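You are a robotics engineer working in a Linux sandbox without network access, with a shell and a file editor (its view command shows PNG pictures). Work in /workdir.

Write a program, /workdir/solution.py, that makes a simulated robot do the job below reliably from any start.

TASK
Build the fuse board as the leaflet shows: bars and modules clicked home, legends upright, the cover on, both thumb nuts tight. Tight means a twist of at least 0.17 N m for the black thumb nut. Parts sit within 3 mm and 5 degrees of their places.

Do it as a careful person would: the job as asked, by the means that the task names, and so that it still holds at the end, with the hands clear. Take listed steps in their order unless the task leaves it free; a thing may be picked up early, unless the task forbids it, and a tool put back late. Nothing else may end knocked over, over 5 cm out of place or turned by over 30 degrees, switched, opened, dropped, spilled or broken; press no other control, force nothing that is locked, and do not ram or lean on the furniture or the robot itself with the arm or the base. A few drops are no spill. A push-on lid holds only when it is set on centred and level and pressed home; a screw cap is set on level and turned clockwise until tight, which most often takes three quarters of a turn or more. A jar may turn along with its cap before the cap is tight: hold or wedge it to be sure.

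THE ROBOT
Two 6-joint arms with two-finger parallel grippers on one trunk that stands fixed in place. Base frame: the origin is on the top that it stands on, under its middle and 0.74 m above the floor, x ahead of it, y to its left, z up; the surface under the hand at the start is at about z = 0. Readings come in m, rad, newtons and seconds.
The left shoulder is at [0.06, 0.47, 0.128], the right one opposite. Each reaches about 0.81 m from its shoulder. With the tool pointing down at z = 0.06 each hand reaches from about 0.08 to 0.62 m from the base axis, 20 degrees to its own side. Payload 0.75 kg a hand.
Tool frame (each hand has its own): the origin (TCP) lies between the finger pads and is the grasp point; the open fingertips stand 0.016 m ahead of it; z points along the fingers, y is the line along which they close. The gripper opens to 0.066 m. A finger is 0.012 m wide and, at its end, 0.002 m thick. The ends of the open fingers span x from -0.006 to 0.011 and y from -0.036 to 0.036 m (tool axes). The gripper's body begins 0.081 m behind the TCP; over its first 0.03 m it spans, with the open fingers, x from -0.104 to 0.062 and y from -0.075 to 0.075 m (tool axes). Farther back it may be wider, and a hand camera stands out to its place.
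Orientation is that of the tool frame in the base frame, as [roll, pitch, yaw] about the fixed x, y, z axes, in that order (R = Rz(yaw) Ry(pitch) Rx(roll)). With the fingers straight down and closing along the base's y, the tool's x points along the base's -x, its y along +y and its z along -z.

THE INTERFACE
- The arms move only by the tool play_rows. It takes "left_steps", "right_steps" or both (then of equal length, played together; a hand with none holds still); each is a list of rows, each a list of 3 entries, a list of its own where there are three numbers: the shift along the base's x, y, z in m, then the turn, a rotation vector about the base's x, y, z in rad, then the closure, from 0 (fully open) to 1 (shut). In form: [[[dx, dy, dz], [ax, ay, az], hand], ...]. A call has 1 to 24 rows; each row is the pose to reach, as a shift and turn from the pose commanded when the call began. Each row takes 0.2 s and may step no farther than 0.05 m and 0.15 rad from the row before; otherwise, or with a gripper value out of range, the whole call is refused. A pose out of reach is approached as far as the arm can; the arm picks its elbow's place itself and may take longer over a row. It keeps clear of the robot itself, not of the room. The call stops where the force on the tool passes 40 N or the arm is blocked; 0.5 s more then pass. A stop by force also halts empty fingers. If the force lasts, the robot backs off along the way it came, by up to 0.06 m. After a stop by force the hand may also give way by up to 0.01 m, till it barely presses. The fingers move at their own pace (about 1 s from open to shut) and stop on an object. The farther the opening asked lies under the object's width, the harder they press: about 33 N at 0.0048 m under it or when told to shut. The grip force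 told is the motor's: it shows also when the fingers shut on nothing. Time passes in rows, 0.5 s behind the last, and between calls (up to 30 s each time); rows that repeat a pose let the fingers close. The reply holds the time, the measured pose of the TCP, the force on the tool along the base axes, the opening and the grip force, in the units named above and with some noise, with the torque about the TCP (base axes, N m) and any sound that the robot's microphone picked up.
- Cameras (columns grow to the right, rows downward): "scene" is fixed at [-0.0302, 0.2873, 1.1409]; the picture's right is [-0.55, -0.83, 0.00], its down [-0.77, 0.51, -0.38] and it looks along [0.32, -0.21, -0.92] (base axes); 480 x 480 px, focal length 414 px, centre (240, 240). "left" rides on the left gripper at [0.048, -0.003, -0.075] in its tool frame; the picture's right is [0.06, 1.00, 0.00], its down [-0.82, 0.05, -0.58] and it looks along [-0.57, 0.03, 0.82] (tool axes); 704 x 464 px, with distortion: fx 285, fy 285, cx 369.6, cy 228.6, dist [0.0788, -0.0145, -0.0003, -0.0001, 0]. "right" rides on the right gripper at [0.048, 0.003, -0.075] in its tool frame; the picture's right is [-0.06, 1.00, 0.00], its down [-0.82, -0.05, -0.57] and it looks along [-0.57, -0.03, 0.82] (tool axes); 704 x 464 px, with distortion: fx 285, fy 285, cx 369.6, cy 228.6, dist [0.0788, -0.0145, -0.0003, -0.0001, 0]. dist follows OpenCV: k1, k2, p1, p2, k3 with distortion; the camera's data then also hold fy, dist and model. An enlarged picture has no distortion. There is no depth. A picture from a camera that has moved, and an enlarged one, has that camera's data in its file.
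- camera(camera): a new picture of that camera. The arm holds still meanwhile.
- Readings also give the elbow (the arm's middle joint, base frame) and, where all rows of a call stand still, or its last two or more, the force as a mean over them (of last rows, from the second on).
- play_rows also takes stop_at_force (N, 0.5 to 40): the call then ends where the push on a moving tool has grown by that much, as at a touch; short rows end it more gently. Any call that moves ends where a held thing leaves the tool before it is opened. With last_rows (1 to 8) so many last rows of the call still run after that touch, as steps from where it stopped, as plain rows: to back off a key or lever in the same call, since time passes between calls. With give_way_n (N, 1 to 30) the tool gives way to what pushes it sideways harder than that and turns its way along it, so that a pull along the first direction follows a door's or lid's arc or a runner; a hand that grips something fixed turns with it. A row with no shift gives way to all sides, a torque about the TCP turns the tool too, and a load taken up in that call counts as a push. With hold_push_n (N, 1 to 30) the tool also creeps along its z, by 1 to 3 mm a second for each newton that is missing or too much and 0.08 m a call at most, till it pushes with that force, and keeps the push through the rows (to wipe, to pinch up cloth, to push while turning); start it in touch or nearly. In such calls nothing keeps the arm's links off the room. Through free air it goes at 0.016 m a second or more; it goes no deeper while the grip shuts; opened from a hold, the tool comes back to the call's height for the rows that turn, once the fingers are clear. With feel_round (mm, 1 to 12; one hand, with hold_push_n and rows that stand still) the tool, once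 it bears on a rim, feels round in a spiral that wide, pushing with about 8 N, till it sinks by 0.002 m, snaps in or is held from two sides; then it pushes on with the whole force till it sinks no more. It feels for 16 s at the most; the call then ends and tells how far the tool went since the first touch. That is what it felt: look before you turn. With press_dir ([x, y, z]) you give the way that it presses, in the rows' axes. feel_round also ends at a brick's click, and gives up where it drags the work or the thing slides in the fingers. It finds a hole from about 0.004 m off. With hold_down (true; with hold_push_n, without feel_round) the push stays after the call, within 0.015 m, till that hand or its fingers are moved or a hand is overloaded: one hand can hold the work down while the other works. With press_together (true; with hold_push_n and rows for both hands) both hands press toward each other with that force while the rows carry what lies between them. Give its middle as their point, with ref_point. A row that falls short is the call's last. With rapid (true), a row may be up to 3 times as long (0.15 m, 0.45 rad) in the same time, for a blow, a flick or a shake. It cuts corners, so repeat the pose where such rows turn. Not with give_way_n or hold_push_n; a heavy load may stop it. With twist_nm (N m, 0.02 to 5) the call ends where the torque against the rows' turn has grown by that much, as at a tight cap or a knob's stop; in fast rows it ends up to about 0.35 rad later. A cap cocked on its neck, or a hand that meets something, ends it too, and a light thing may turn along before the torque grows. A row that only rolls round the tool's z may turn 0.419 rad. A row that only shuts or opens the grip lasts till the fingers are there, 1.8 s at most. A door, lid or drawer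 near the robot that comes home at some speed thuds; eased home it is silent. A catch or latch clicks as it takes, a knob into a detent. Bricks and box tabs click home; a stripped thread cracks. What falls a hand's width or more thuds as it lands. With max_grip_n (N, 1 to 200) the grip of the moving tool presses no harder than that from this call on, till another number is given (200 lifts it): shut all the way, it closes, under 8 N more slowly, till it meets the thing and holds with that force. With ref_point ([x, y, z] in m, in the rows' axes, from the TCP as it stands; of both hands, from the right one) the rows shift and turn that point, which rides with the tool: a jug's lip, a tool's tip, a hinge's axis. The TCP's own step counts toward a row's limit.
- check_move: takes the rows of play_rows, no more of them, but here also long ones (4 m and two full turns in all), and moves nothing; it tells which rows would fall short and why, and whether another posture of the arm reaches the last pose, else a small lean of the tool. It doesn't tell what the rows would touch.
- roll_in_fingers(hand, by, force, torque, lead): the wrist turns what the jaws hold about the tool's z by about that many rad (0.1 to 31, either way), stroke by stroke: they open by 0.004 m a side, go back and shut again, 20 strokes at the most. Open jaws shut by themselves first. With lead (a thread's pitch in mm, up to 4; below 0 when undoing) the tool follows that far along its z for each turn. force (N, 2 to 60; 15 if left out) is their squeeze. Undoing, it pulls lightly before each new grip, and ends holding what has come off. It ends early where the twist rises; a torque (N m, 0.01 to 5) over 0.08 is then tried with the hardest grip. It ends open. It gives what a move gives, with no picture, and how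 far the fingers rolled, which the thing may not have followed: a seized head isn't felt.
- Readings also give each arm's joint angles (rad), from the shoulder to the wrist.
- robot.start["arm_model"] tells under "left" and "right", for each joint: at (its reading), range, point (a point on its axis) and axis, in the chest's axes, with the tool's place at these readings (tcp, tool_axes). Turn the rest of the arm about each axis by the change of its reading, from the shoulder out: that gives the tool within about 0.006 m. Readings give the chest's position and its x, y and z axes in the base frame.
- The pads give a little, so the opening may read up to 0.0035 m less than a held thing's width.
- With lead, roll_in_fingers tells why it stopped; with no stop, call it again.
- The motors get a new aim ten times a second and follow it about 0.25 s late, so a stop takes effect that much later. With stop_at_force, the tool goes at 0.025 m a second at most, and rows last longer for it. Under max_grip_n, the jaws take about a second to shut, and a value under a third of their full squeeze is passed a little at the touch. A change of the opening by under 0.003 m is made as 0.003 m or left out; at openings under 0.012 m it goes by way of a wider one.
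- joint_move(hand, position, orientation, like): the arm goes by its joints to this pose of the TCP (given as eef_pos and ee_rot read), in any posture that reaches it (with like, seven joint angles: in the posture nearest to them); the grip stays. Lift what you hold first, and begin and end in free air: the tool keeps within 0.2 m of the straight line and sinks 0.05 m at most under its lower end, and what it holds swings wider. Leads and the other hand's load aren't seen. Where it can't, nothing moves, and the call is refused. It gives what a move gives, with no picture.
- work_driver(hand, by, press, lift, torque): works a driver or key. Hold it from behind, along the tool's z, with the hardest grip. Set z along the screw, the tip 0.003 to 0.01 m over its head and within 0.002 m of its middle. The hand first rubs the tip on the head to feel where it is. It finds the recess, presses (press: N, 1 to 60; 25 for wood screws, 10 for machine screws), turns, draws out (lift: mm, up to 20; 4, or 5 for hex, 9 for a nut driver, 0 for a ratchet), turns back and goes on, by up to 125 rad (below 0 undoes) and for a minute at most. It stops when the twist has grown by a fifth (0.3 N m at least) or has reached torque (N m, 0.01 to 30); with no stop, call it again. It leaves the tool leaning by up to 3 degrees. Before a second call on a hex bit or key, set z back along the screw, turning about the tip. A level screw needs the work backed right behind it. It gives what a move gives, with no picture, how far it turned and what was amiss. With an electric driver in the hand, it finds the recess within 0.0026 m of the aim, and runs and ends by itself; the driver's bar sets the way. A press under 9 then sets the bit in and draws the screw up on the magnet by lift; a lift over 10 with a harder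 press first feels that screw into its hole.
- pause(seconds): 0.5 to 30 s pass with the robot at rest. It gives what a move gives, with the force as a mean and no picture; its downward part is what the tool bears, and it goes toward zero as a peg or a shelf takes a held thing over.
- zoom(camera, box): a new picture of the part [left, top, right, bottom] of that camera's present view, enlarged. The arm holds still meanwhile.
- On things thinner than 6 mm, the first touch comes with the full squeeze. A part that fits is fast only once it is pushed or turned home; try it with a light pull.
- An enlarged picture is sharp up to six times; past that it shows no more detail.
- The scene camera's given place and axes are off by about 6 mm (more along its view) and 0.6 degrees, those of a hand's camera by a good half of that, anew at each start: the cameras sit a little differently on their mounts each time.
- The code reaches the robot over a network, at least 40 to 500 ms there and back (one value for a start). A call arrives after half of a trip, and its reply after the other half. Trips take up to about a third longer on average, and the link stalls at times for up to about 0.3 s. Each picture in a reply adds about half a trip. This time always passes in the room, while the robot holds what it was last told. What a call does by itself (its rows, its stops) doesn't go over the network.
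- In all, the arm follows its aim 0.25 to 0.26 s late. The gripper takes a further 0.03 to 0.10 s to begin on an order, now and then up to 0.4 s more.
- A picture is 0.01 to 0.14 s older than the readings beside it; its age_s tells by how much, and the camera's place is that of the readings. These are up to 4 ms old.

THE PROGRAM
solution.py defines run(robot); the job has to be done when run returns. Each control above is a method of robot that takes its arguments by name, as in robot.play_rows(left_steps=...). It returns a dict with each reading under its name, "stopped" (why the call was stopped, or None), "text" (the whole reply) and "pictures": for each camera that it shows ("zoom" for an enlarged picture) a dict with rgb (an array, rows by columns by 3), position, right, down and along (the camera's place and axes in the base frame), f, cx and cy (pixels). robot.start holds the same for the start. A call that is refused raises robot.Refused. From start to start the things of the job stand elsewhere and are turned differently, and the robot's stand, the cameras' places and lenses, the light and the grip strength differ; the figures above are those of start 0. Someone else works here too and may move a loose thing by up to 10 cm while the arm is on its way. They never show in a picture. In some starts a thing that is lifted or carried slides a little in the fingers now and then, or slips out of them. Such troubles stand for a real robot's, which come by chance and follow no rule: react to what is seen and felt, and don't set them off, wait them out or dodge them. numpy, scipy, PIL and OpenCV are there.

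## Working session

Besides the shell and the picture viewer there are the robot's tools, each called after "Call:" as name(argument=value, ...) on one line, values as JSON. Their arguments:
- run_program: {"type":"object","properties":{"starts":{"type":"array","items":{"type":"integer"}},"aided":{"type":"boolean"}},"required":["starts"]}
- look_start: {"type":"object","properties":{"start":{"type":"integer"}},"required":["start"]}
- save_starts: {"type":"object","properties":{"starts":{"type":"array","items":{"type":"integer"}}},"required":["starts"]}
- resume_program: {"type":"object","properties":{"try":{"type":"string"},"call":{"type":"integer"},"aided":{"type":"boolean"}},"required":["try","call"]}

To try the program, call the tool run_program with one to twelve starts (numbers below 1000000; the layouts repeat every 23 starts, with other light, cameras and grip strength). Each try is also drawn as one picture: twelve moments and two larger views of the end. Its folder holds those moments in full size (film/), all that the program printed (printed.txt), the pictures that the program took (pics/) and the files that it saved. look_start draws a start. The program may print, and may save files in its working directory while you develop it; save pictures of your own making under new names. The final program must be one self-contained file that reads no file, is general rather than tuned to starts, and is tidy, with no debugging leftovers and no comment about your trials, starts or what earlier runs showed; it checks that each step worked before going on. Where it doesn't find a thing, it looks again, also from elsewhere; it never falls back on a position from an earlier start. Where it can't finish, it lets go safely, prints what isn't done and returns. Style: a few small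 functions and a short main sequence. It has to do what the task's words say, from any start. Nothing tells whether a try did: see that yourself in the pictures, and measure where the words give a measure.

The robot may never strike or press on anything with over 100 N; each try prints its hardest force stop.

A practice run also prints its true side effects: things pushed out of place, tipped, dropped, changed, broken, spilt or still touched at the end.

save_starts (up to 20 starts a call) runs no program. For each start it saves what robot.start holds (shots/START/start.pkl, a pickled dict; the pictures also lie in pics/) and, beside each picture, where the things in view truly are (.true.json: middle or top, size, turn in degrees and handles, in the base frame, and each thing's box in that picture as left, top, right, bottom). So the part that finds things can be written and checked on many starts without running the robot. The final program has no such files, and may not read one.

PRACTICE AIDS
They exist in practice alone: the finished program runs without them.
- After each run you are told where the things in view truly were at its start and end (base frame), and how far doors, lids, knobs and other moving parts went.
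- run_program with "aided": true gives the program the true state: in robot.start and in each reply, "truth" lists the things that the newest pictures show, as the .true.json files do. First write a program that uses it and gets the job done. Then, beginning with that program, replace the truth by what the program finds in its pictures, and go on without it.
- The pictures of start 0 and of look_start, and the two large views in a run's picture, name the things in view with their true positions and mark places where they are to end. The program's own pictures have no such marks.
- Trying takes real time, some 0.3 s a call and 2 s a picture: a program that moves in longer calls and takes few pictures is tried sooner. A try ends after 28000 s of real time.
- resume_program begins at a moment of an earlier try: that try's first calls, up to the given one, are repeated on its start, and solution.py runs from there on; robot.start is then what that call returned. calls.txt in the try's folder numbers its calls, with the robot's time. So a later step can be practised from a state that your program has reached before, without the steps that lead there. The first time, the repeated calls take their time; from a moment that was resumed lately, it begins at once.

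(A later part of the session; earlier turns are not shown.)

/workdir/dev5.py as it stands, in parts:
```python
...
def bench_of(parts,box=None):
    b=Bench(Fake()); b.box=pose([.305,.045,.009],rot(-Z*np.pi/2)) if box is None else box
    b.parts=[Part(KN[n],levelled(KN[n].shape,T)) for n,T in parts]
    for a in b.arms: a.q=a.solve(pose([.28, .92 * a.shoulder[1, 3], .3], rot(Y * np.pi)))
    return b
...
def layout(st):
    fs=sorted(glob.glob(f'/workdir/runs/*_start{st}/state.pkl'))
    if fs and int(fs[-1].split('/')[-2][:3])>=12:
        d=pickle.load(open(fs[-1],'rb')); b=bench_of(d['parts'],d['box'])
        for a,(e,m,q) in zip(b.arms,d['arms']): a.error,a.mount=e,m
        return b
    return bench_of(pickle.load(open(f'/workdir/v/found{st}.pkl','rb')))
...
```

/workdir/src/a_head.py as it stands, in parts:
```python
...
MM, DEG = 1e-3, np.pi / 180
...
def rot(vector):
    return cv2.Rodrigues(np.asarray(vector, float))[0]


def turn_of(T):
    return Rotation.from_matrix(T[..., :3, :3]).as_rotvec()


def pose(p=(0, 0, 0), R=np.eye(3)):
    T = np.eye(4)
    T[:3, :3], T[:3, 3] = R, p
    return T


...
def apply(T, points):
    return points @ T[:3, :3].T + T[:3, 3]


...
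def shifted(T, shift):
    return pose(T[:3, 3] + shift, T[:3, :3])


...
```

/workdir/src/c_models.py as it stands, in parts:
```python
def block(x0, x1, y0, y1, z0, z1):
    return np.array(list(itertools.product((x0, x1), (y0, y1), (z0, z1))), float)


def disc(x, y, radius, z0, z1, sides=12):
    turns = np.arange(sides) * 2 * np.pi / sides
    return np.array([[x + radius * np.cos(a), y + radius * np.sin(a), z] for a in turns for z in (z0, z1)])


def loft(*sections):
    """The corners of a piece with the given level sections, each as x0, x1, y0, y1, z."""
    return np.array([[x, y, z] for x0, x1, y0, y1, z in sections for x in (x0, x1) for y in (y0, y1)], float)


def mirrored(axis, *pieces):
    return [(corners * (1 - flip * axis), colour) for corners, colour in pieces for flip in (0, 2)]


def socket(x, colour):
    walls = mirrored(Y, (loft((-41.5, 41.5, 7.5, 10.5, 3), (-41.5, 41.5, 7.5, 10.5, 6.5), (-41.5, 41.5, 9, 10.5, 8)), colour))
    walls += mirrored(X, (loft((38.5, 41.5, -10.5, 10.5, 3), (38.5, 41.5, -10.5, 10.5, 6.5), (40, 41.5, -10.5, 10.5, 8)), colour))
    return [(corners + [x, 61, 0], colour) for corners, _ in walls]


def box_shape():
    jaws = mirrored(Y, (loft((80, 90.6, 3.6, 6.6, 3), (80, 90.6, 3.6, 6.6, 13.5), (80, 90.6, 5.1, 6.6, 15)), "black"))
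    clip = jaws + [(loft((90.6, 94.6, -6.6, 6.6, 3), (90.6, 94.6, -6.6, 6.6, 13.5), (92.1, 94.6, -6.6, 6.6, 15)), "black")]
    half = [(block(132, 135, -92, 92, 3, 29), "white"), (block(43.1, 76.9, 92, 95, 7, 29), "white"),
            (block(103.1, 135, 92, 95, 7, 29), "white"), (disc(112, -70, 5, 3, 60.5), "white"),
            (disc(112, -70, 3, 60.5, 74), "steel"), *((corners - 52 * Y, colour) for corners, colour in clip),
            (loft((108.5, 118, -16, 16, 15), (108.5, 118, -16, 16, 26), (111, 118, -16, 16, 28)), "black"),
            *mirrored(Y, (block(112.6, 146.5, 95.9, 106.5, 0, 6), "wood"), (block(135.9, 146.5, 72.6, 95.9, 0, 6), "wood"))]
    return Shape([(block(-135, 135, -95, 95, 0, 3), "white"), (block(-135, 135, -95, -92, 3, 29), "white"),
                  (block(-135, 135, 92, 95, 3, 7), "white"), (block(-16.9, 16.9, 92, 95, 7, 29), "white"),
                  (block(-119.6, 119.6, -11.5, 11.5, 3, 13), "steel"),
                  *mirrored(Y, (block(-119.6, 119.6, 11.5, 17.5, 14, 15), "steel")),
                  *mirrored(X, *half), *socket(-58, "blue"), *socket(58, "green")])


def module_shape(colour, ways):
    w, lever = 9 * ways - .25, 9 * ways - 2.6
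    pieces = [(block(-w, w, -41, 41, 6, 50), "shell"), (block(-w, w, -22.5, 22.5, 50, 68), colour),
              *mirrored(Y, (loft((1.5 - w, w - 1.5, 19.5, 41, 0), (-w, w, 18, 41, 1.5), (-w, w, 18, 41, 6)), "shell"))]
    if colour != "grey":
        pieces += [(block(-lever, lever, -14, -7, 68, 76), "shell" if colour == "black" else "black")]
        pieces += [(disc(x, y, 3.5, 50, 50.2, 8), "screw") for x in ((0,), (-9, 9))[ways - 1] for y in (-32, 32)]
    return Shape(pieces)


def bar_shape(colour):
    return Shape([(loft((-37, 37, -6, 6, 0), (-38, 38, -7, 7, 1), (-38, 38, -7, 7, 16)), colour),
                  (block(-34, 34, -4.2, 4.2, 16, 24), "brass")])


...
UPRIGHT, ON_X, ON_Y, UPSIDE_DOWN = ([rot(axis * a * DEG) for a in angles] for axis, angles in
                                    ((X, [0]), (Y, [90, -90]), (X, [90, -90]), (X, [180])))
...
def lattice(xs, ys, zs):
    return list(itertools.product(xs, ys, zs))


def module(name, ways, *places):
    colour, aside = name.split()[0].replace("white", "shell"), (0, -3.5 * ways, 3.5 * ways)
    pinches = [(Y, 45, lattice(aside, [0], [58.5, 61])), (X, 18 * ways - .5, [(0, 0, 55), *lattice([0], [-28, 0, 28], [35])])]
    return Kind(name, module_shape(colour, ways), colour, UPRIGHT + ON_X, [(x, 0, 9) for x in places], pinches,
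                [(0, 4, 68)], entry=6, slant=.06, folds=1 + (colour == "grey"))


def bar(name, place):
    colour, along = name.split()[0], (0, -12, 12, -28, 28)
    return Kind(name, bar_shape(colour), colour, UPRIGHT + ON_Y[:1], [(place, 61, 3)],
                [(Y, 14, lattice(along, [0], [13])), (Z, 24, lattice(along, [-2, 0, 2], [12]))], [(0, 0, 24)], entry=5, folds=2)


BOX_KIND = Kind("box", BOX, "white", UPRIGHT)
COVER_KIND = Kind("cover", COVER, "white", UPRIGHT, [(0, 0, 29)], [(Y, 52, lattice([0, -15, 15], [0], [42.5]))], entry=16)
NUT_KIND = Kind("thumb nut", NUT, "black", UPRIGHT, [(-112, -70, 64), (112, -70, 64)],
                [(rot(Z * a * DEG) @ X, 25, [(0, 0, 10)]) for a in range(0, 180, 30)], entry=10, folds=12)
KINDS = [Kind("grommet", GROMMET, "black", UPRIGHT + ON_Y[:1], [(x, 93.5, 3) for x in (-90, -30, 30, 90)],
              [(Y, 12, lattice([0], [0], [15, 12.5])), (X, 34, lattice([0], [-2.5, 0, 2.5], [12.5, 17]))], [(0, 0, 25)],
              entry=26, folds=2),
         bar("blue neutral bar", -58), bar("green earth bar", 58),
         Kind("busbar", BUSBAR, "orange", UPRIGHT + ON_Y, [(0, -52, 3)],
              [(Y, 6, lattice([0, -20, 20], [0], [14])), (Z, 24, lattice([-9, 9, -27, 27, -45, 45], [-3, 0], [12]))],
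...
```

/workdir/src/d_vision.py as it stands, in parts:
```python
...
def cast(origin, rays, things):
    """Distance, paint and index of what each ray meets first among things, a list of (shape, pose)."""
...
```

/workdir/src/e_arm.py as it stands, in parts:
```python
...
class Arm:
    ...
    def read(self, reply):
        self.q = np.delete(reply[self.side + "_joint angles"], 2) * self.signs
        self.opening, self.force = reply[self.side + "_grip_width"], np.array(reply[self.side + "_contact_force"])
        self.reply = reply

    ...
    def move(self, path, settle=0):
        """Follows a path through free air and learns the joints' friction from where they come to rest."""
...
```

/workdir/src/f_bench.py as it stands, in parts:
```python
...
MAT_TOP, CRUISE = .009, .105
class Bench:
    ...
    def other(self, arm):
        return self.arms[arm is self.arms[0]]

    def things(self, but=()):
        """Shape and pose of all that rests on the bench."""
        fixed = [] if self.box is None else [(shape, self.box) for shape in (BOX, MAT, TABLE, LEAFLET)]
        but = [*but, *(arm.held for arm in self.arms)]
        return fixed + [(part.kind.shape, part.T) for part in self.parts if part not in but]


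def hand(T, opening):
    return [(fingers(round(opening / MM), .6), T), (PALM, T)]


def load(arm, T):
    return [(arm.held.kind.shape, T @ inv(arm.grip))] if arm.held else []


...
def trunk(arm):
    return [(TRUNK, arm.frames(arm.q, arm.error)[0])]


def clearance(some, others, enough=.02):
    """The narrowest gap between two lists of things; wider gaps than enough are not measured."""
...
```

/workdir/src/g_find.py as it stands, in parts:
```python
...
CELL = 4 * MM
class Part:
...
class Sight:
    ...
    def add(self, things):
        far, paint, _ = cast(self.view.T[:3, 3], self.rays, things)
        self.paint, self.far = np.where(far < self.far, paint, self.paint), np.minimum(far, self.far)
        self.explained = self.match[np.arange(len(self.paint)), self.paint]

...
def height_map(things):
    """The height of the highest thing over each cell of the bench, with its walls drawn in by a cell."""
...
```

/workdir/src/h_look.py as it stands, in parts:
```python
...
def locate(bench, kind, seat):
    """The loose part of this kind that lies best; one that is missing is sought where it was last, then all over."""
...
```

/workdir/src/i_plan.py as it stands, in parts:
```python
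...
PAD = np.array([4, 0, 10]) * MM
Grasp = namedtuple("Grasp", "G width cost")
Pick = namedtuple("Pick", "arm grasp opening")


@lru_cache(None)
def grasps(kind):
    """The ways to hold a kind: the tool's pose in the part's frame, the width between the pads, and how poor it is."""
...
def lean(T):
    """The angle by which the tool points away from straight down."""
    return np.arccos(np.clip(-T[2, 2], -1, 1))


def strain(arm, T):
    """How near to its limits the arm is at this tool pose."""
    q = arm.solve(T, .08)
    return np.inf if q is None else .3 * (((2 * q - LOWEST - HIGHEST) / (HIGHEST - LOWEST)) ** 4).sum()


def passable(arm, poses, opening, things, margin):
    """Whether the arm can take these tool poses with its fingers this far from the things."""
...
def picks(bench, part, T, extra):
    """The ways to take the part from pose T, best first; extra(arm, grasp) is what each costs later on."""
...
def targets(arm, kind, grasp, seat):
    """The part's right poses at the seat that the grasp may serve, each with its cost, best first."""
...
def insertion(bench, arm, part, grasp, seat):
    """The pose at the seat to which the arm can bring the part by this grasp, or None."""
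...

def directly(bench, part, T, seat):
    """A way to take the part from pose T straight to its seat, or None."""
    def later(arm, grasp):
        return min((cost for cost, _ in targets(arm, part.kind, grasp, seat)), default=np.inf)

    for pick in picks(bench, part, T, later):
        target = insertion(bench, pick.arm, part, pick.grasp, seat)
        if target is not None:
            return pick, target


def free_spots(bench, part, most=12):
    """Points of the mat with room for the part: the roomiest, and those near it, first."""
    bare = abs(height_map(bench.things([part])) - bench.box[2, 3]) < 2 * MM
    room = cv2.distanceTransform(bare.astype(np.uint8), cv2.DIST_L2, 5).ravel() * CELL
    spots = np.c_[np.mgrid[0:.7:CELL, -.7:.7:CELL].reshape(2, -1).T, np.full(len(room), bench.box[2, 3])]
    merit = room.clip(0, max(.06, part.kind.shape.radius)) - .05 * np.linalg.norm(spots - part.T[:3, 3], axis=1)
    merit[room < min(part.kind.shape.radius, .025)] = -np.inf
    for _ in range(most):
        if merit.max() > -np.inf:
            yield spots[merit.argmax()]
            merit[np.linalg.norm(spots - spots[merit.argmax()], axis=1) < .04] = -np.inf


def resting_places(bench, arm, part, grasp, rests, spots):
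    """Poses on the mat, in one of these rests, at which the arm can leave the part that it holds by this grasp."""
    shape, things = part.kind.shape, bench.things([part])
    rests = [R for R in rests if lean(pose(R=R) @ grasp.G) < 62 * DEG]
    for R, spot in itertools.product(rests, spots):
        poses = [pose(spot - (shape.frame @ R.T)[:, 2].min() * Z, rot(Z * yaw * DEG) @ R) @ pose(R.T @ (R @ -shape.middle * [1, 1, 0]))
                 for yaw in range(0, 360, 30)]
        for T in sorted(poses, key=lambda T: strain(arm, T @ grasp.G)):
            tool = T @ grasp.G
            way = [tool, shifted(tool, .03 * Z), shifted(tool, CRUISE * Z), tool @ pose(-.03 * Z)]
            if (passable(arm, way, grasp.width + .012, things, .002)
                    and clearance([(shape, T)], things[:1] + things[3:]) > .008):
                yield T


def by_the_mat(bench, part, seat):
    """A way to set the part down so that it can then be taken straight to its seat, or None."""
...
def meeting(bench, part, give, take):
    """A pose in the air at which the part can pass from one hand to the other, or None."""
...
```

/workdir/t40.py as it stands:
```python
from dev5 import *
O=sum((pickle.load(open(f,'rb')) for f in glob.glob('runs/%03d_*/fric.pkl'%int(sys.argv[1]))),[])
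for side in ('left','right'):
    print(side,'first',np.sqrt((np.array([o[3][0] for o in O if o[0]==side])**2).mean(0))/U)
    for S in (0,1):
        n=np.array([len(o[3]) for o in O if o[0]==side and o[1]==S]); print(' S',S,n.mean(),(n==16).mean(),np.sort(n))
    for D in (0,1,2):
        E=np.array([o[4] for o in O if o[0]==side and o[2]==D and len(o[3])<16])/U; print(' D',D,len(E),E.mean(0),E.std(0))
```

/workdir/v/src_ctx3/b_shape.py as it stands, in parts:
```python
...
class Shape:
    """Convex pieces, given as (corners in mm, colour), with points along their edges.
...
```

Call:
run_program(starts=[7,8])

```text
start 7: the program ran to its end; ended at 697 s after 604 calls; force stops 0; side effects: none; picture: runs/016_start7/film.png
truly, at the start (base frame, m): slide-in grommet middle [0.486, 0.303, 0.021], turned 163.0 degrees; slide-in grommet middle [0.509, 0.392, 0.021], turned 3.0 degrees; slide-in grommet middle [0.432, 0.343, 0.021], turned -161.0 degrees; slide-in grommet middle [0.482, 0.197, 0.021], turned -120.0 degrees; orange busbar middle [0.46, -0.356, 0.021], turned 99.0 degrees; fuse board cover middle [0.305, 0.345, 0.033], turned -90.0 degrees; blue neutral bar middle [0.432, 0.127, 0.016], turned 78.0 degrees; green earth bar middle [0.459, -0.043, 0.016], turned -34.0 degrees; red main switch middle [0.155, 0.069, 0.022], turned 180.0 degrees; white trip switch middle [0.38, -0.147, 0.027], turned -111.0 degrees; black breaker middle [0.37, -0.318, 0.047], turned -90.0 degrees; purple breaker middle [0.245, -0.22, 0.047], turned -90.0 degrees; purple breaker middle [0.37, -0.367, 0.047], turned -90.0 degrees; yellow breaker middle [0.245, -0.318, 0.047], turned -90.0 degrees; blue breaker middle [0.37, -0.269, 0.047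], turned -90.0 degrees; blue breaker middle [0.245, -0.367, 0.047], turned -90.0 degrees
truly, at the end (base frame, m): slide-in grommet middle [0.486, 0.303, 0.021], turned 163.0 degrees; slide-in grommet middle [0.509, 0.392, 0.021], turned 3.0 degrees; slide-in grommet middle [0.432, 0.343, 0.021], turned -161.0 degrees; slide-in grommet middle [0.482, 0.197, 0.021], turned -120.0 degrees; orange busbar middle [0.46, -0.356, 0.021], turned 99.0 degrees; fuse board cover middle [0.305, 0.345, 0.033], turned -90.0 degrees; blue neutral bar middle [0.432, 0.127, 0.016], turned 78.0 degrees; green earth bar middle [0.459, -0.043, 0.016], turned -34.0 degrees; red main switch middle [0.155, 0.069, 0.022], turned 180.0 degrees; white trip switch middle [0.38, -0.147, 0.027], turned -111.0 degrees; black breaker middle [0.37, -0.318, 0.047], turned -90.0 degrees; purple breaker middle [0.245, -0.22, 0.047], turned -90.0 degrees; purple breaker middle [0.37, -0.367, 0.047], turned -90.0 degrees; yellow breaker middle [0.245, -0.318, 0.047], turned -90.0 degrees; blue breaker middle [0.37, -0.269, 0.047], turned -90.0 degrees; blue breaker middle [0.245, -0.367, 0.047], turned -90.0 degrees

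start 8: the program ran to its end; ended at 694 s after 714 calls; force stops 0; side effects: none; picture: runs/016_start8/film.png
truly, at the start (base frame, m): slide-in grommet middle [0.509, 0.463, 0.006], turned 157.0 degrees; slide-in grommet middle [0.447, 0.243, 0.021], turned 105.0 degrees; slide-in grommet middle [0.503, 0.238, 0.021], turned -83.0 degrees; slide-in grommet middle [0.475, 0.197, 0.021], turned -90.0 degrees; orange busbar middle [0.468, -0.382, 0.021], turned 99.0 degrees; fuse board cover middle [0.309, 0.365, 0.033], turned -94.0 degrees; blue neutral bar middle [0.442, 0.072, 0.016], turned 105.0 degrees; green earth bar middle [0.469, -0.079, 0.016], turned 116.0 degrees; red main switch middle [0.164, -0.193, 0.024], turned 180.0 degrees; white trip switch middle [0.424, -0.222, 0.027], turned -101.0 degrees; black breaker middle [0.37, -0.368, 0.047], turned -90.0 degrees; purple breaker middle [0.245, -0.27, 0.047], turned -90.0 degrees; purple breaker middle [0.37, -0.417, 0.047], turned -90.0 degrees; yellow breaker middle [0.245, -0.368, 0.047], turned -90.0 degrees; blue breaker middle [0.37, -0.319, 0.047], turned -90.0 degrees; blue breaker middle [0.245, -0.417, 0.047], turned -90.0 degrees
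truly, at the end (base frame, m): slide-in grommet middle [0.509, 0.463, 0.006], turned 157.0 degrees; slide-in grommet middle [0.447, 0.243, 0.021], turned 105.0 degrees; slide-in grommet middle [0.503, 0.238, 0.021], turned -83.0 degrees; slide-in grommet middle [0.475, 0.197, 0.021], turned -90.0 degrees; orange busbar middle [0.468, -0.382, 0.021], turned 99.0 degrees; fuse board cover middle [0.309, 0.365, 0.033], turned -94.0 degrees; blue neutral bar middle [0.442, 0.072, 0.016], turned 105.0 degrees; red main switch middle [0.164, -0.193, 0.024], turned 180.0 degrees; white trip switch middle [0.424, -0.222, 0.027], turned -101.0 degrees; black breaker middle [0.37, -0.368, 0.047], turned -90.0 degrees; purple breaker middle [0.245, -0.27, 0.047], turned -90.0 degrees; purple breaker middle [0.37, -0.417, 0.047], turned -90.0 degrees; yellow breaker middle [0.245, -0.368, 0.047], turned -90.0 degrees; blue breaker middle [0.37, -0.319, 0.047], turned -90.0 degrees; blue breaker middle [0.245, -0.417, 0.047], turned -90.0 degrees; green breaker middle [0.37, -0.27, 0.047], turned -90.0 degrees
```

```bash
cd /workdir; ls runs | tail -2; OMP_NUM_THREADS=1 python t40.py 16
```

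```text
016_start7
016_start8
left first [1.03 1.04 1.43 0.24 0.24 0.17]
 S 0 4.9523809523809526 0.047619047619047616 [ 1  1  1  1  1  1  1  1  1  1  2  2  2  2  2  2  2  2  3  3  4  4  5  5  5  5  5  5  7  7  7  7  7  8  9  9  9 10 11 15 16 16]
 S 1 5.9523809523809526 0.047619047619047616 [ 1  1  1  1  1  1  1  1  2  2  2  3  3  3  3  4  4  5  5  5  5  5  5  6  6  6  7  7  8  8  8  8  9  9 10 11 12 12 12 15 16 16]
 D 0 25 [-0.42  0.99 -1.28  0.24  0.11 -0.06] [0.74 0.71 1.26 0.17 0.12 0.16]
 D 1 27 [ 0.61 -0.76  2.4  -0.03 -0.07  0.04] [0.9  1.25 2.02 0.23 0.16 0.16]
 D 2 28 [-0.27 -0.09 -0.21 -0.1  -0.1  -0.02] [0.84 0.93 2.04 0.25 0.22 0.17]
right first [1.05 1.02 1.91 0.26 0.19 0.17]
 S 0 6.285714285714286 0.14285714285714285 [ 1  1  1  1  1  1  1  1  1  1  1  2  2  2  2  3  4  4  4  4  5  5  5  5  5  6  7  8  8  8  9  9 10 12 13 15 16 16 16 16 16 16]
 S 1 5.666666666666667 0.023809523809523808 [ 1  1  1  1  1  1  2  2  2  2  2  2  2  3  3  3  3  4  4  4  4  4  5  5  6  6  7  7  8  8  9  9  9  9  9 10 10 11 13 14 15 16]
 D 0 27 [ 0.1  -0.54 -1.75 -0.23  0.06  0.02] [0.86 0.66 2.31 0.25 0.16 0.12]
 D 1 24 [ 0.76  1.16  3.46  0.37 -0.21 -0.03] [0.56 0.78 1.65 0.27 0.18 0.15]
 D 2 26 [ 0.05 -0.13 -1.68 -0.05  0.02 -0.01] [0.89 0.74 1.58 0.21 0.15 0.16]
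```

```bash
cd /workdir && python - <<'E'
import re
p='src/c_models.py'; s=open(p).read()
a=s.index('def socket('); b=s.index('def bar_shape')
s=s[:a]+'''def socket(x, colour):
    walls = mirrored(Y, (loft((-41.5, 41.5, 7.5, 10.5, 4), (-41.5, 41.5, 7.5, 10.5, 7.5), (-41.5, 41.5, 9, 10.5, 9)), colour))
    walls += mirrored(X, (loft((38.5, 41.5, -10.5, 10.5, 4), (38.5, 41.5, -10.5, 10.5, 7.5), (40, 41.5, -10.5, 10.5, 9)), colour))
    return [(corners + [x, 61, 0], colour) for corners, _ in walls]


def box_shape():
    jaws = mirrored(Y, (loft((80, 90.6, 3.6, 6.6, 4), (80, 90.6, 3.6, 6.6, 14.5), (80, 90.6, 5.1, 6.6, 16)), "black"))
    clip = jaws + [(loft((90.6, 94.6, -6.6, 6.6, 4), (90.6, 94.6, -6.6, 6.6, 14.5), (92.1, 94.6, -6.6, 6.6, 16)), "black")]
    half = [(block(132, 135, -92, 92, 4, 30), "white"), (block(43.1, 76.9, 92, 95, 8, 30), "white"),
            (block(103.1, 135, 92, 95, 8, 30), "white"), (disc(112, -70, 5, 4, 61.5), "white"),
            (disc(112, -70, 3, 61.5, 75), "steel"), *((corners - 52 * Y, colour) for corners, colour in clip),
            (loft((108.5, 118, -16, 16, 16), (108.5, 118, -16, 16, 27), (111, 118, -16, 16, 29)), "black"),
            *mirrored(Y, (block(112.6, 146.5, 95.9, 106.5, 0, 7), "wood"), (block(135.9, 146.5, 72.6, 95.9, 0, 7), "wood"))]
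    return Shape([(block(-135, 135, -95, 95, 0, 4), "white"), (block(-135, 135, -95, -92, 4, 30), "white"),
                  (block(-135, 135, 92, 95, 4, 8), "white"), (block(-16.9, 16.9, 92, 95, 8, 30), "white"),
                  (block(-119.6, 119.6, -11.5, 11.5, 4, 14), "steel"),
                  *mirrored(Y, (block(-119.6, 119.6, 11.5, 17.5, 15, 16), "steel")),
                  *mirrored(X, *half), *socket(-58, "blue"), *socket(58, "green")])


def module_shape(colour, ways):
    w, lever = 9 * ways - .25, 9 * ways - 2.6
    pieces = [(block(-w, w, -41, 41, 5, 49), "shell"), (block(-w, w, -22.5, 22.5, 49, 67), colour),
              *mirrored(Y, (loft((1.5 - w, w - 1.5, 19.5, 41, 0), (-w, w, 18, 41, 1.5), (-w, w, 18, 41, 5)), "shell"))]
    if colour != "grey":
        pieces += [(block(-lever, lever, -14, -7, 67, 75.5), "shell" if colour == "black" else "black")]
        pieces += [(disc(x, y, 3.5, 49, 49.2, 8), "screw") for x in ((0,), (-9, 9))[ways - 1] for y in (-32, 32)]
    return Shape(pieces)


'''+s[b:]
s=s.replace("[58.5, 61]","[57.5, 60]").replace("[(x, 0, 9) for x in places]","[(x, 0, 11) for x in places]").replace("[(0, 4, 68)], entry=6","[(0, 4, 67)], entry=5")
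s=s.replace("[(place, 61, 3)]","[(place, 61, 4)]").replace("[(0, 0, 29)]","[(0, 0, 30)]").replace("(-112, -70, 64), (112, -70, 64)","(-112, -70, 65), (112, -70, 65)").replace("(x, 93.5, 3)","(x, 93.5, 4)").replace("[(0, -52, 3)]","[(0, -52, 4)]")
open(p,'w').write(s)
E
cat t34.py; cat >> dev5.py <<'E'
def full_layout(st):
    b=layout(st); b.parts=[p for p in b.parts if not (p.kind.name=='grey blank' and p.T[1,3]>0)]
    B=b.box
    for n,T in (('green earth bar',pose([.48,-.021,.009],rot(-Z*np.pi/2))),('blue neutral bar',pose([.48,.105,.009],rot(-Z*np.pi/2)))):
        if not any(p.kind.name==n for p in b.parts): b.parts.append(Part(KN[n],T))
    for p in b.parts:
        p.T=shifted(p.T,-Z*clearance([(p.kind.shape,p.T)],b.things()[1:3]))
    return b
E
cat > t41.py <<'E'
from dev5 import *
b=full_layout(int(sys.argv[1])); kind=KN[sys.argv[2]]; seat=b.box@kind.seats[0]
part=locate(b,kind,seat); print(part.T)
t=time.time()
takes = {arm: [(grasp, target) for grasp in grasps(part.kind) for target in [insertion(b, arm, part, grasp, seat)] if target is not None] for arm in b.arms}
for arm in b.arms: print(arm.side,len(takes[arm]),sorted({(int(round(apply(g.G,PAD)[0]/MM)),int(round(np.arcsin(g.G[0,2])/DEG))) for g,_ in takes[arm]}))
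print(time.time()-t)
P=list(picks(b,part,part.T,lambda a,g:0)); print(time.time()-t)
for arm in b.arms: print(arm.side,sorted({(int(round(apply(p.grasp.G,PAD)[0]/MM)),int(round(np.arcsin(p.grasp.G[0,2])/DEG))) for p in P if p.arm is arm}))
best=[]
for p in P:
    for g,_ in takes[b.other(p.arm)]:
        best.append((clearance(hand(p.grasp.G,p.opening),hand(g.G,g.width+.016)),p,g))
best.sort(key=lambda x:-x[0]); print(len(best),[round(x[0]/MM,1) for x in best[::len(best)//20]],time.time()-t)
for c,p,g in best[:5]: print(c,p.arm.side,p.grasp.G[:3,2],g.G[:3,2],meeting(b,part,p,Pick(b.other(p.arm),g,g.width+.016)))
E
OMP_NUM_THREADS=1 python t41.py 7 "green earth bar"
```

```text
from dev5 import *
import dev5, collections
NM={id(s):n for n,s in SHAPES.items()}
WHY=collections.Counter()
def passable2(arm, poses, opening, things, margin):
    for k,T in enumerate(poses):
        q = arm.solve(T, .08)
        if q is None: WHY[arm.side[0],k,'ik',tuple(np.flatnonzero(((qq:=joints_for(inv(arm.shoulder)@T))[0]<LOWEST+.08)|(qq[0]>HIGHEST-.08)).tolist()),bool(qq[1]>.58)]+=1; return False
        for th in things:
            if clearance(hand(T, opening)[:1], [th], margin) < margin: WHY[arm.side[0],k,'fing',NM[id(th[0])],margin]+=1; return False
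            if clearance([(PALM, T), *limbs(arm, q)], [th], MM) < 0: WHY[arm.side[0],k,'palm',NM[id(th[0])]]+=1; return False
        if clearance([(PALM, T)], trunk(arm)) < .012: WHY[arm.side[0],k,'trunk']+=1; return False
    WHY['ok']+=1
    return True
dev5.passable=passable2
for a in sys.argv[1:]:
    st,name,*idx=a.split(':')
    if os.path.exists(st): D=pickle.load(open(st,'rb')); b=bench_of(D['parts'],D['box'])
    else: b=bench_of(pickle.load(open(f'v/found{st}.pkl','rb')))
    kind=[k for k in KINDS if k.name.startswith(name)][0]; seat=b.box@kind.seats[0]
    b.parts=[p for p in b.parts if KINDS.index(p.kind)>=KINDS.index(kind)]
    part=[p for p in b.parts if p.kind is kind]; part=max(part,key=lambda p:p.T[0,3]) if not idx else min(part,key=lambda p:abs(p.T[1,3]*1000-float(idx[0])))
    WHY.clear(); P=list(picks(b,part,part.T,lambda a,g:0)); print(a,(part.T[:3,3]/MM).round(),'picks',len(P),[(k,v) for k,v in WHY.most_common(7) if k[-1] not in (.003,.002)])
    print('   ',sorted(set((p.arm.side[0],round(p.grasp.width/MM),round(lean(p.grasp.G)/DEG)) for p in P)))
[[ 0.83  0.   -0.55  0.47]
 [-0.55  0.   -0.83 -0.03]
 [ 0.    1.    0.    0.02]
 [ 0.    0.    0.    1.  ]]
left 0 []
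right 8 [(-28, 0), (-12, 0), (12, 0), (28, 0)]
1.5135860443115234
1.8421745300292969
left [(-28, 20), (-12, 30), (0, 30), (12, 30)]
right []
32 [np.float64(19.6), np.float64(19.0), np.float64(16.6), np.float64(15.0), np.float64(10.9), np.float64(9.3), np.float64(7.8), np.float64(7.0), np.float64(5.6), np.float64(5.0), np.float64(0.6), np.float64(-2.7), np.float64(-3.1), np.float64(-3.6), np.float64(-5.6), np.float64(-5.6), np.float64(-6.6), np.float64(-6.7), np.float64(-6.8), np.float64(-7.4), np.float64(-8.0), np.float64(-8.0), np.float64(-8.0), np.float64(-8.1), np.float64(-8.1), np.float64(-8.1), np.float64(-8.3), np.float64(-8.4), np.float64(-8.6), np.float64(-8.6), np.float64(-9.2), np.float64(-9.5)] 1.8610146045684814
0.019640317848405378 left [ 0.34 -0.94  0.  ] [ 0.  0. -1.] [[ 0.94  0.34  0.    0.33]
 [-0.24  0.66 -0.71 -0.03]
 [-0.24  0.66  0.71  0.21]
 [ 0.    0.    0.    1.  ]]
0.018959063414027453 left [ 0.5  -0.87  0.  ] [ 0.  0. -1.] [[ 1.   -0.03  0.02  0.32]
 [ 0.04  0.65 -0.76 -0.03]
 [ 0.01  0.76  0.65  0.22]
 [ 0.    0.    0.    1.  ]]
0.016550185546711747 left [ 0.34 -0.94  0.  ] [ 0.  0. -1.] [[ 0.77  0.57 -0.28  0.33]
 [-0.59  0.48 -0.65  0.05]
 [-0.24  0.66  0.71  0.21]
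 [ 0.    0.    0.    1.  ]]
0.015034661348893807 left [ 0.5  -0.87  0.  ] [ 0.  0. -1.] [[ 0.66  0.7   0.28  0.24]
 [-0.35  0.61 -0.71 -0.03]
 [-0.66  0.37  0.65  0.22]
 [ 0.    0.    0.    1.  ]]
0.010886448626846013 left [ 0.34 -0.94  0.  ] [ 0.  0. -1.] [[ 0.94  0.34  0.    0.33]
 [-0.24  0.66 -0.71 -0.03]
 [-0.24  0.66  0.71  0.21]
 [ 0.    0.    0.    1.  ]]
```

```bash
cd /workdir && python - <<'E'
p='src/c_models.py'; s=open(p).read()
s=s.replace("[(Y, 14, lattice(along, [0], [13]))","[(Y, 14, lattice(along, [0], [13, 15]))")
open(p,'w').write(s)
p='src/i_plan.py'; s=open(p).read()
s=s.replace('''Pick = namedtuple("Pick", "arm grasp opening")
''','''Pick = namedtuple("Pick", "arm grasp opening")
Move = namedtuple("Move", "pick goal seats handover", defaults=[None])
''')
a=s.index('def directly(')
s=s[:a]+'''def directly(bench, part, T, seat):
    """The move that takes the part from pose T straight to its seat, or None."""
    def later(arm, grasp):
        return min((cost for cost, _ in targets(arm, part.kind, grasp, seat)), default=np.inf)

    for pick in picks(bench, part, T, later):
        target = insertion(bench, pick.arm, part, pick.grasp, seat)
        if target is not None:
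            return Move(pick, target, True)


def meeting(bench, part, give, take):
    """A pose in the air at which the part can pass from one hand to the other, or None."""
    a, b = give.grasp.G[:3, 2], take.grasp.G[:3, 2]
    across, down = (v / np.linalg.norm(v) for v in (a - b, a + b))
    way = -Y * np.sign(give.arm.shoulder[1, 3])
    R = np.array([way, -Z, np.cross(way, -Z)]).T @ np.array([across, down, np.cross(across, down)])
    middle = (give.grasp.G[:3, 3] + take.grasp.G[:3, 3]) / 2
    poses = [pose([x, y, .15], rot(Z * yaw) @ rot(Y * tip) @ R) @ pose(-middle)
             for x, y, yaw, tip in itertools.product((.25, .31), (-.03, .03), (0, -.4, .4), (0, -.3, .3))]
    for T in sorted(poses, key=lambda T: sum(strain(pick.arm, T @ pick.grasp.G) for pick in (give, take))):
        if all(passable(pick.arm, [T @ pick.grasp.G @ pose(-back * Z) for back in (0, .07)], pick.opening,
                        bench.things([part]), .015) for pick in (give, take)):
            return T


def by_hands(bench, part, T, seat):
    """The move that takes the part from pose T and passes it to the hand that seats it, or None."""
    pairs = []
    for give in itertools.islice(picks(bench, part, T, lambda arm, grasp: -grasp.cost), 40):
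        arm = bench.other(give.arm)
        for grasp in grasps(part.kind):
            ends = abs(give.grasp.G[:3, 2] @ grasp.G[:3, 2]) < .6 and targets(arm, part.kind, grasp, seat)
            take = Pick(arm, grasp, min(.066, grasp.width + .016))
            room = ends and clearance(hand(give.grasp.G, give.opening), hand(grasp.G, take.opening), .014)
            if ends and room > .006:
                pairs.append((grasp.cost + ends[0][0] + lean(T @ give.grasp.G) / 2 - 60 * room, give, take))
    for _, give, take in sorted(pairs, key=lambda pair: pair[0]):
        target = insertion(bench, take.arm, part, take.grasp, seat)
        place = None if target is None else meeting(bench, part, give, take)
        if place is not None:
            return Move(give, target, True, (take, place))


def free_spots(bench, part, near, most=8):
    """Level points of the bench with room for the part: the roomiest, and those near this point, first."""
    heights = height_map(bench.things([part]) + trunk(bench.arms[0]))
    room = sum(cv2.distanceTransform(np.uint8(abs(heights - level) < 2 * MM), cv2.DIST_L2, 5) for level in (0, MAT_TOP))
    spots, room = np.c_[np.mgrid[0:.7:CELL, -.7:.7:CELL].reshape(2, -1).T, heights.ravel()], room.ravel() * CELL
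    merit = room.clip(0, max(.05, part.kind.shape.radius)) - .08 * np.linalg.norm(spots - near, axis=1)
    merit[(room < min(part.kind.shape.radius, .025)) | (abs(spots[:, :2] - [.31, .03]) > [.19, .45]).any(1)] = -np.inf
    for _ in range(most):
        if merit.max() > -np.inf:
            yield spots[merit.argmax()]
            merit[np.linalg.norm(spots - spots[merit.argmax()], axis=1) < .06] = -np.inf


def resting_places(bench, arm, part, grasp, rests, spots):
    """Poses on the bench, in one of these rests, at which the arm can leave the part that it holds by this grasp."""
    shape, things = part.kind.shape, bench.things([part])
    rests = [R for R in rests if lean(pose(R=R) @ grasp.G) < 62 * DEG]
    for R, spot in itertools.product(rests, spots):
        poses = [pose(spot - (shape.frame @ R.T)[:, 2].min() * Z, rot(Z * yaw * DEG) @ R) @ pose(R.T @ (R @ -shape.middle * [1, 1, 0]))
                 for yaw in range(0, 360, 30)]
        for T in sorted(poses, key=lambda T: strain(arm, T @ grasp.G)):
            tool = T @ grasp.G
            way = [tool, shifted(tool, .03 * Z), shifted(tool, CRUISE * Z), tool @ pose(-.03 * Z)]
            flat = np.ptp(cast(spot + Z, normalised(apply(T, shape.frame[::5]) * [1, 1, 0] - spot - Z), things)[0]) < 4 * MM
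            if flat and passable(arm, way, grasp.width + .012, things, .002) and clearance([(shape, T)], things[:1] + things[3:]) > .008:
                yield T


def by_the_bench(bench, part, T, rests, spots, onward):
    """The move that takes the part from pose T and leaves it in one of these rests, where onward finds a next move."""
    def later(arm, grasp):
        least = min(lean(pose(R=R) @ grasp.G) for R in rests)
        return 1.2 * least if least < 62 * DEG else np.inf

    tried = set()
    for pick in itertools.islice(picks(bench, part, T, later), 8):
        for place in itertools.islice(resting_places(bench, pick.arm, part, pick.grasp, rests, spots), 24):
            if place.tobytes() not in tried and onward(place):
                return Move(pick, place, False)
            tried.add(place.tobytes())


def next_move(bench, part, seat):
    """The first move on the shortest way from where the part lies to its seat, or None."""
    spots = list(free_spots(bench, part, (part.T[:3, 3] + seat[:3, 3]) / 2))

    def straight(T):
        return directly(bench, part, T, seat)

    def soon(T):
        return straight(T) or by_the_bench(bench, part, T, UPRIGHT, spots, straight) or by_hands(bench, part, T, seat)

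    return soon(part.T) or by_the_bench(bench, part, part.T, part.kind.rests[::-1], spots, soon)
'''
open(p,'w').write(s)
p='src/a_head.py'; s=open(p).read()
s=s.replace('''def turn_of(T):''','''def normalised(vectors):
    return vectors / np.linalg.norm(vectors, axis=-1, keepdims=True)


def turn_of(T):''')
open(p,'w').write(s)
E
cat > t33.py <<'E'
from dev5 import *
def desc(p,T): return '%s %.0f/%.0f w%.0f o%.0f %s'%(p.arm.side[0],lean(T@p.grasp.G)/DEG,lean(p.grasp.G)/DEG,p.grasp.width/MM,p.opening/MM,','.join('%.0f'%x for x in apply(p.grasp.G,PAD)/MM))
for st in sys.argv[1:]:
    b=full_layout(int(st)); out=[]; t0=time.time()
    for kind in KINDS:
        for seat in kind.seats:
            seat=b.box@seat; t=time.time()
            if not any(p.kind is kind and not p.seated for p in b.parts): continue
            part=locate(b,kind,seat); s='%s@%.0f,%.0f%s:'%(kind.name[:7],*part.T[:2,3]/MM,'' if part.T[2,2]>.9 else 'L'); n=0
            for k in range(4):
                m=next_move(b,part,seat)
                if not m: s+=' NONE!!!'; n=9; break
                s+=' ['+desc(m.pick,part.T)
                if m.handover: s+=' => '+desc(m.handover[0],m.goal); n+=1
                if not m.seats: s+=' to %.0f,%.0f%s'%(*m.goal[:2,3]/MM,'' if m.goal[2,2]>.9 else 'L'); n+=1
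                s+=']'; part.T=m.goal
                if m.seats: break
            if n>int(os.environ.get('N',0)) or time.time()-t>10: out.append(s+' %.0fs'%(time.time()-t))
            part.T,part.seated=seat,True
    print(st,'%.0fs'%(time.time()-t0),'\n   '.join(['']+out),flush=True)
E
export OMP_NUM_THREADS=1; (timeout 550 python t33.py 0 1 2 > /tmp/a.txt 2>&1 & timeout 550 python t33.py 4 7 8 > /tmp/b.txt 2>&1; wait); cat /tmp/a.txt /tmp/b.txt
```

```text
0 10s 
   grommet@533,323: [l 12/20 w34 o52 0,-2,17 to 464,248] [l 0/0 w12 o30 0,0,15] 1s
   blue ne@473,80L: NONE!!! 1s
   red mai@170,-163L: [r 30/60 w45 o57 0,0,60 to 132,-12] [l 0/0 w45 o63 0,0,58] 1s
1 10s 
   grommet@500,174: [l 0/0 w34 o41 0,-2,12 to 452,240] [l 0/0 w12 o30 0,0,15] 2s
   green e@444,97L: NONE!!! 1s
   red mai@119,-46L: [r 21/60 w45 o63 7,0,58 to 132,-80] [l 0/0 w45 o63 -7,0,58] 1s
   white t@374,-111L: [r 0/90 w45 o63 0,0,60 to 302,-144L] [r 30/60 w45 o57 0,0,60 to 132,-24] [l 0/0 w45 o63 0,0,58] 2s
2 12s 
   grommet@417,407: [l 5/0 w34 o52 0,-2,12 to 452,248] [l 10/10 w12 o30 0,0,15] 2s
   blue ne@430,156L: [l 0/90 w24 o36 -28,2,12 => r 30/30 w14 o30 12,0,15] 4s
   green e@453,55L: NONE!!! 1s
   red mai@163,-152L: [r 35/60 w45 o63 0,0,58 to 132,-68] [l 0/0 w36 o54 0,0,55] 1s
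   thumb n@465,-86: [r 10/10 w25 o37 -4,0,9 to 348,-136] [r 0/0 w25 o43 -4,0,10] 1s
4 12s 
   green e@458,-85L: [r 10/90 w24 o31 -28,2,12 => l 10/10 w14 o30 12,0,15] 3s
   busbar@274,-418L: NONE!!! 1s
   red mai@188,-117L: [r 35/60 w45 o63 0,0,60 to 132,8] [l 0/0 w45 o63 0,0,58] 1s
   grey bl@140,-257L: [l 40/50 w45 o63 0,0,60 to 244,-156] [r 0/0 w45 o63 -4,0,58] 1s
   thumb n@431,-1: NONE!!! 1s
7 12s 
   grommet@507,396: [l 0/0 w12 o30 0,0,15 to 468,208] [l 30/30 w12 o30 0,0,15] 1s
   blue ne@420,134L: [l 0/90 w24 o36 28,2,12 => r 30/30 w14 o30 -12,0,15] 1s
   green e@465,-27L: [l 30/90 w24 o36 0,2,12 => r 10/10 w14 o30 28,0,15] 1s
   red mai@192,65L: [r 7/90 w45 o63 7,0,60 => l 0/0 w36 o52 0,0,55] 1s
   white t@380,-104L: [r 0/90 w45 o63 0,0,60 to 306,-144L] [r 30/60 w45 o57 0,0,60 to 304,-144] [r 30/30 w45 o63 0,0,60] 2s
   grey bl@187,-254L: [r 37/60 w45 o63 -3,0,60 to 244,-156] [r 0/0 w45 o63 -4,0,58] 1s
8 11s 
   grommet@514,474L: [l 5/90 w34 o52 0,3,12 => r 0/0 w12 o28 0,0,15] 1s
   blue ne@432,70L: [l 0/90 w24 o31 12,2,12 => r 20/20 w14 o30 -28,0,15] 2s
   green e@460,-83L: [r 10/90 w24 o42 -28,2,12 => l 20/20 w14 o30 12,0,15] 2s
   red mai@192,-220L: [r 8/90 w45 o63 7,0,60 => l 0/0 w36 o52 0,0,55] 2s
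   white t@418,-183L: NONE!!! 0s
```

```bash
cd /workdir && export OMP_NUM_THREADS=1 N=2; (timeout 550 python t33.py 3 5 6 10 11 12 13 14 > /tmp/a.txt 2>&1 & timeout 550 python t33.py 15 16 17 18 19 20 21 22 > /tmp/b.txt 2>&1; wait); cat /tmp/a.txt /tmp/b.txt
python - <<'E'
s=open('/workdir/t34.py').read()
s=s.replace('''    if os.path.exists(st): D=pickle.load(open(st,'rb')); b=bench_of(D['parts'],D['box'])
    else: b=bench_of(pickle.load(open(f'v/found{st}.pkl','rb')))
''','''    b=full_layout(int(st))
''').replace("    b.parts=[p for p in b.parts if KINDS.index(p.kind)>=KINDS.index(kind)]\n","    b.parts=[p for p in b.parts if KINDS.index(p.kind)>=KINDS.index(kind)]\n    for k in KINDS[:KINDS.index(kind)]: b.parts+=[Part(k,b.box@S) for S in k.seats]\n")
open('/workdir/t34.py','w').write(s)
E
python t34.py 0:blue 1:green 2:green 4:busbar 4:thumb:0 8:white | cut -c1-420
```

```text
3 11s 
   grommet@522,509L: NONE!!! 0s
   green e@421,-28L: NONE!!! 1s
5 8s 
   grommet@549,322L: NONE!!! 0s
   green e@462,-34L: NONE!!! 1s
6 7s 
   red mai@173,57L: NONE!!! 0s
10 9s 
   white t@373,-140L: NONE!!! 0s
11 10s 
   red mai@193,-136L: NONE!!! 0s
12 11s 
   busbar@448,-227: NONE!!! 1s
13 7s 
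   blue ne@474,54L: NONE!!! 1s
   green e@444,17L: NONE!!! 1s
   busbar@403,-398: NONE!!! 1s
15 14s 
   grey bl@130,-283L: NONE!!! 0s
16 7s 
   blue ne@444,64L: NONE!!! 1s
   green e@454,-13L: NONE!!! 1s
17 228s 
   grommet@510,340: NONE!!! 218s
   thumb n@496,30: NONE!!! 1s
18 9s 
0:blue [473.  80.  16.] picks 0 [(('l', 0, 'fing', 'mat', 0.0007), 104), (('l', 0, 'palm', 'leaflet'), 39), (('r', 0, 'fing', 'mat', 0.0007), 36), ('ok', 22), (('l', 4, 'ik', (), True), 15), (('l', 2, 'ik', (), True), 6), (('l', 3, 'ik', (), True), 6)]
    []
1:green [444.  97.  19.] picks 0 [(('l', 0, 'fing', 'mat', 0.0007), 233), (('r', 0, 'fing', 'mat', 0.0007), 53), ('ok', 4), (('l', 0, 'fing', 'box', 0.001), 4)]
    []
2:green [453.  55.  18.] picks 0 [(('l', 0, 'fing', 'mat', 0.0007), 146), (('r', 0, 'fing', 'mat', 0.0007), 93), ('ok', 8), (('l', 0, 'fing', 'grommet', 0.001), 5), (('l', 3, 'ik', (), True), 2)]
    []
4:busbar [ 274. -418.    8.] picks 0 [(('r', 0, 'fing', 'mat', 0.0007), 131), (('r', 0, 'fing', 'table', 0.0007), 63), ('ok', 2), (('r', 0, 'fing', 'blue breaker', 0.001), 2)]
    []
4:thumb:0 [431.  -1.   9.] picks 0 [('ok', 33), (('l', 0, 'fing', 'mat', 0.0007), 17), (('l', 0, 'fing', 'box', 0.001), 12)]
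    []
8:white [ 418. -183.   26.] picks 0 [('ok', 41), (('r', 0, 'fing', 'green breaker', 0.001), 41), (('r', 0, 'palm', 'mat'), 3)]
    []
```

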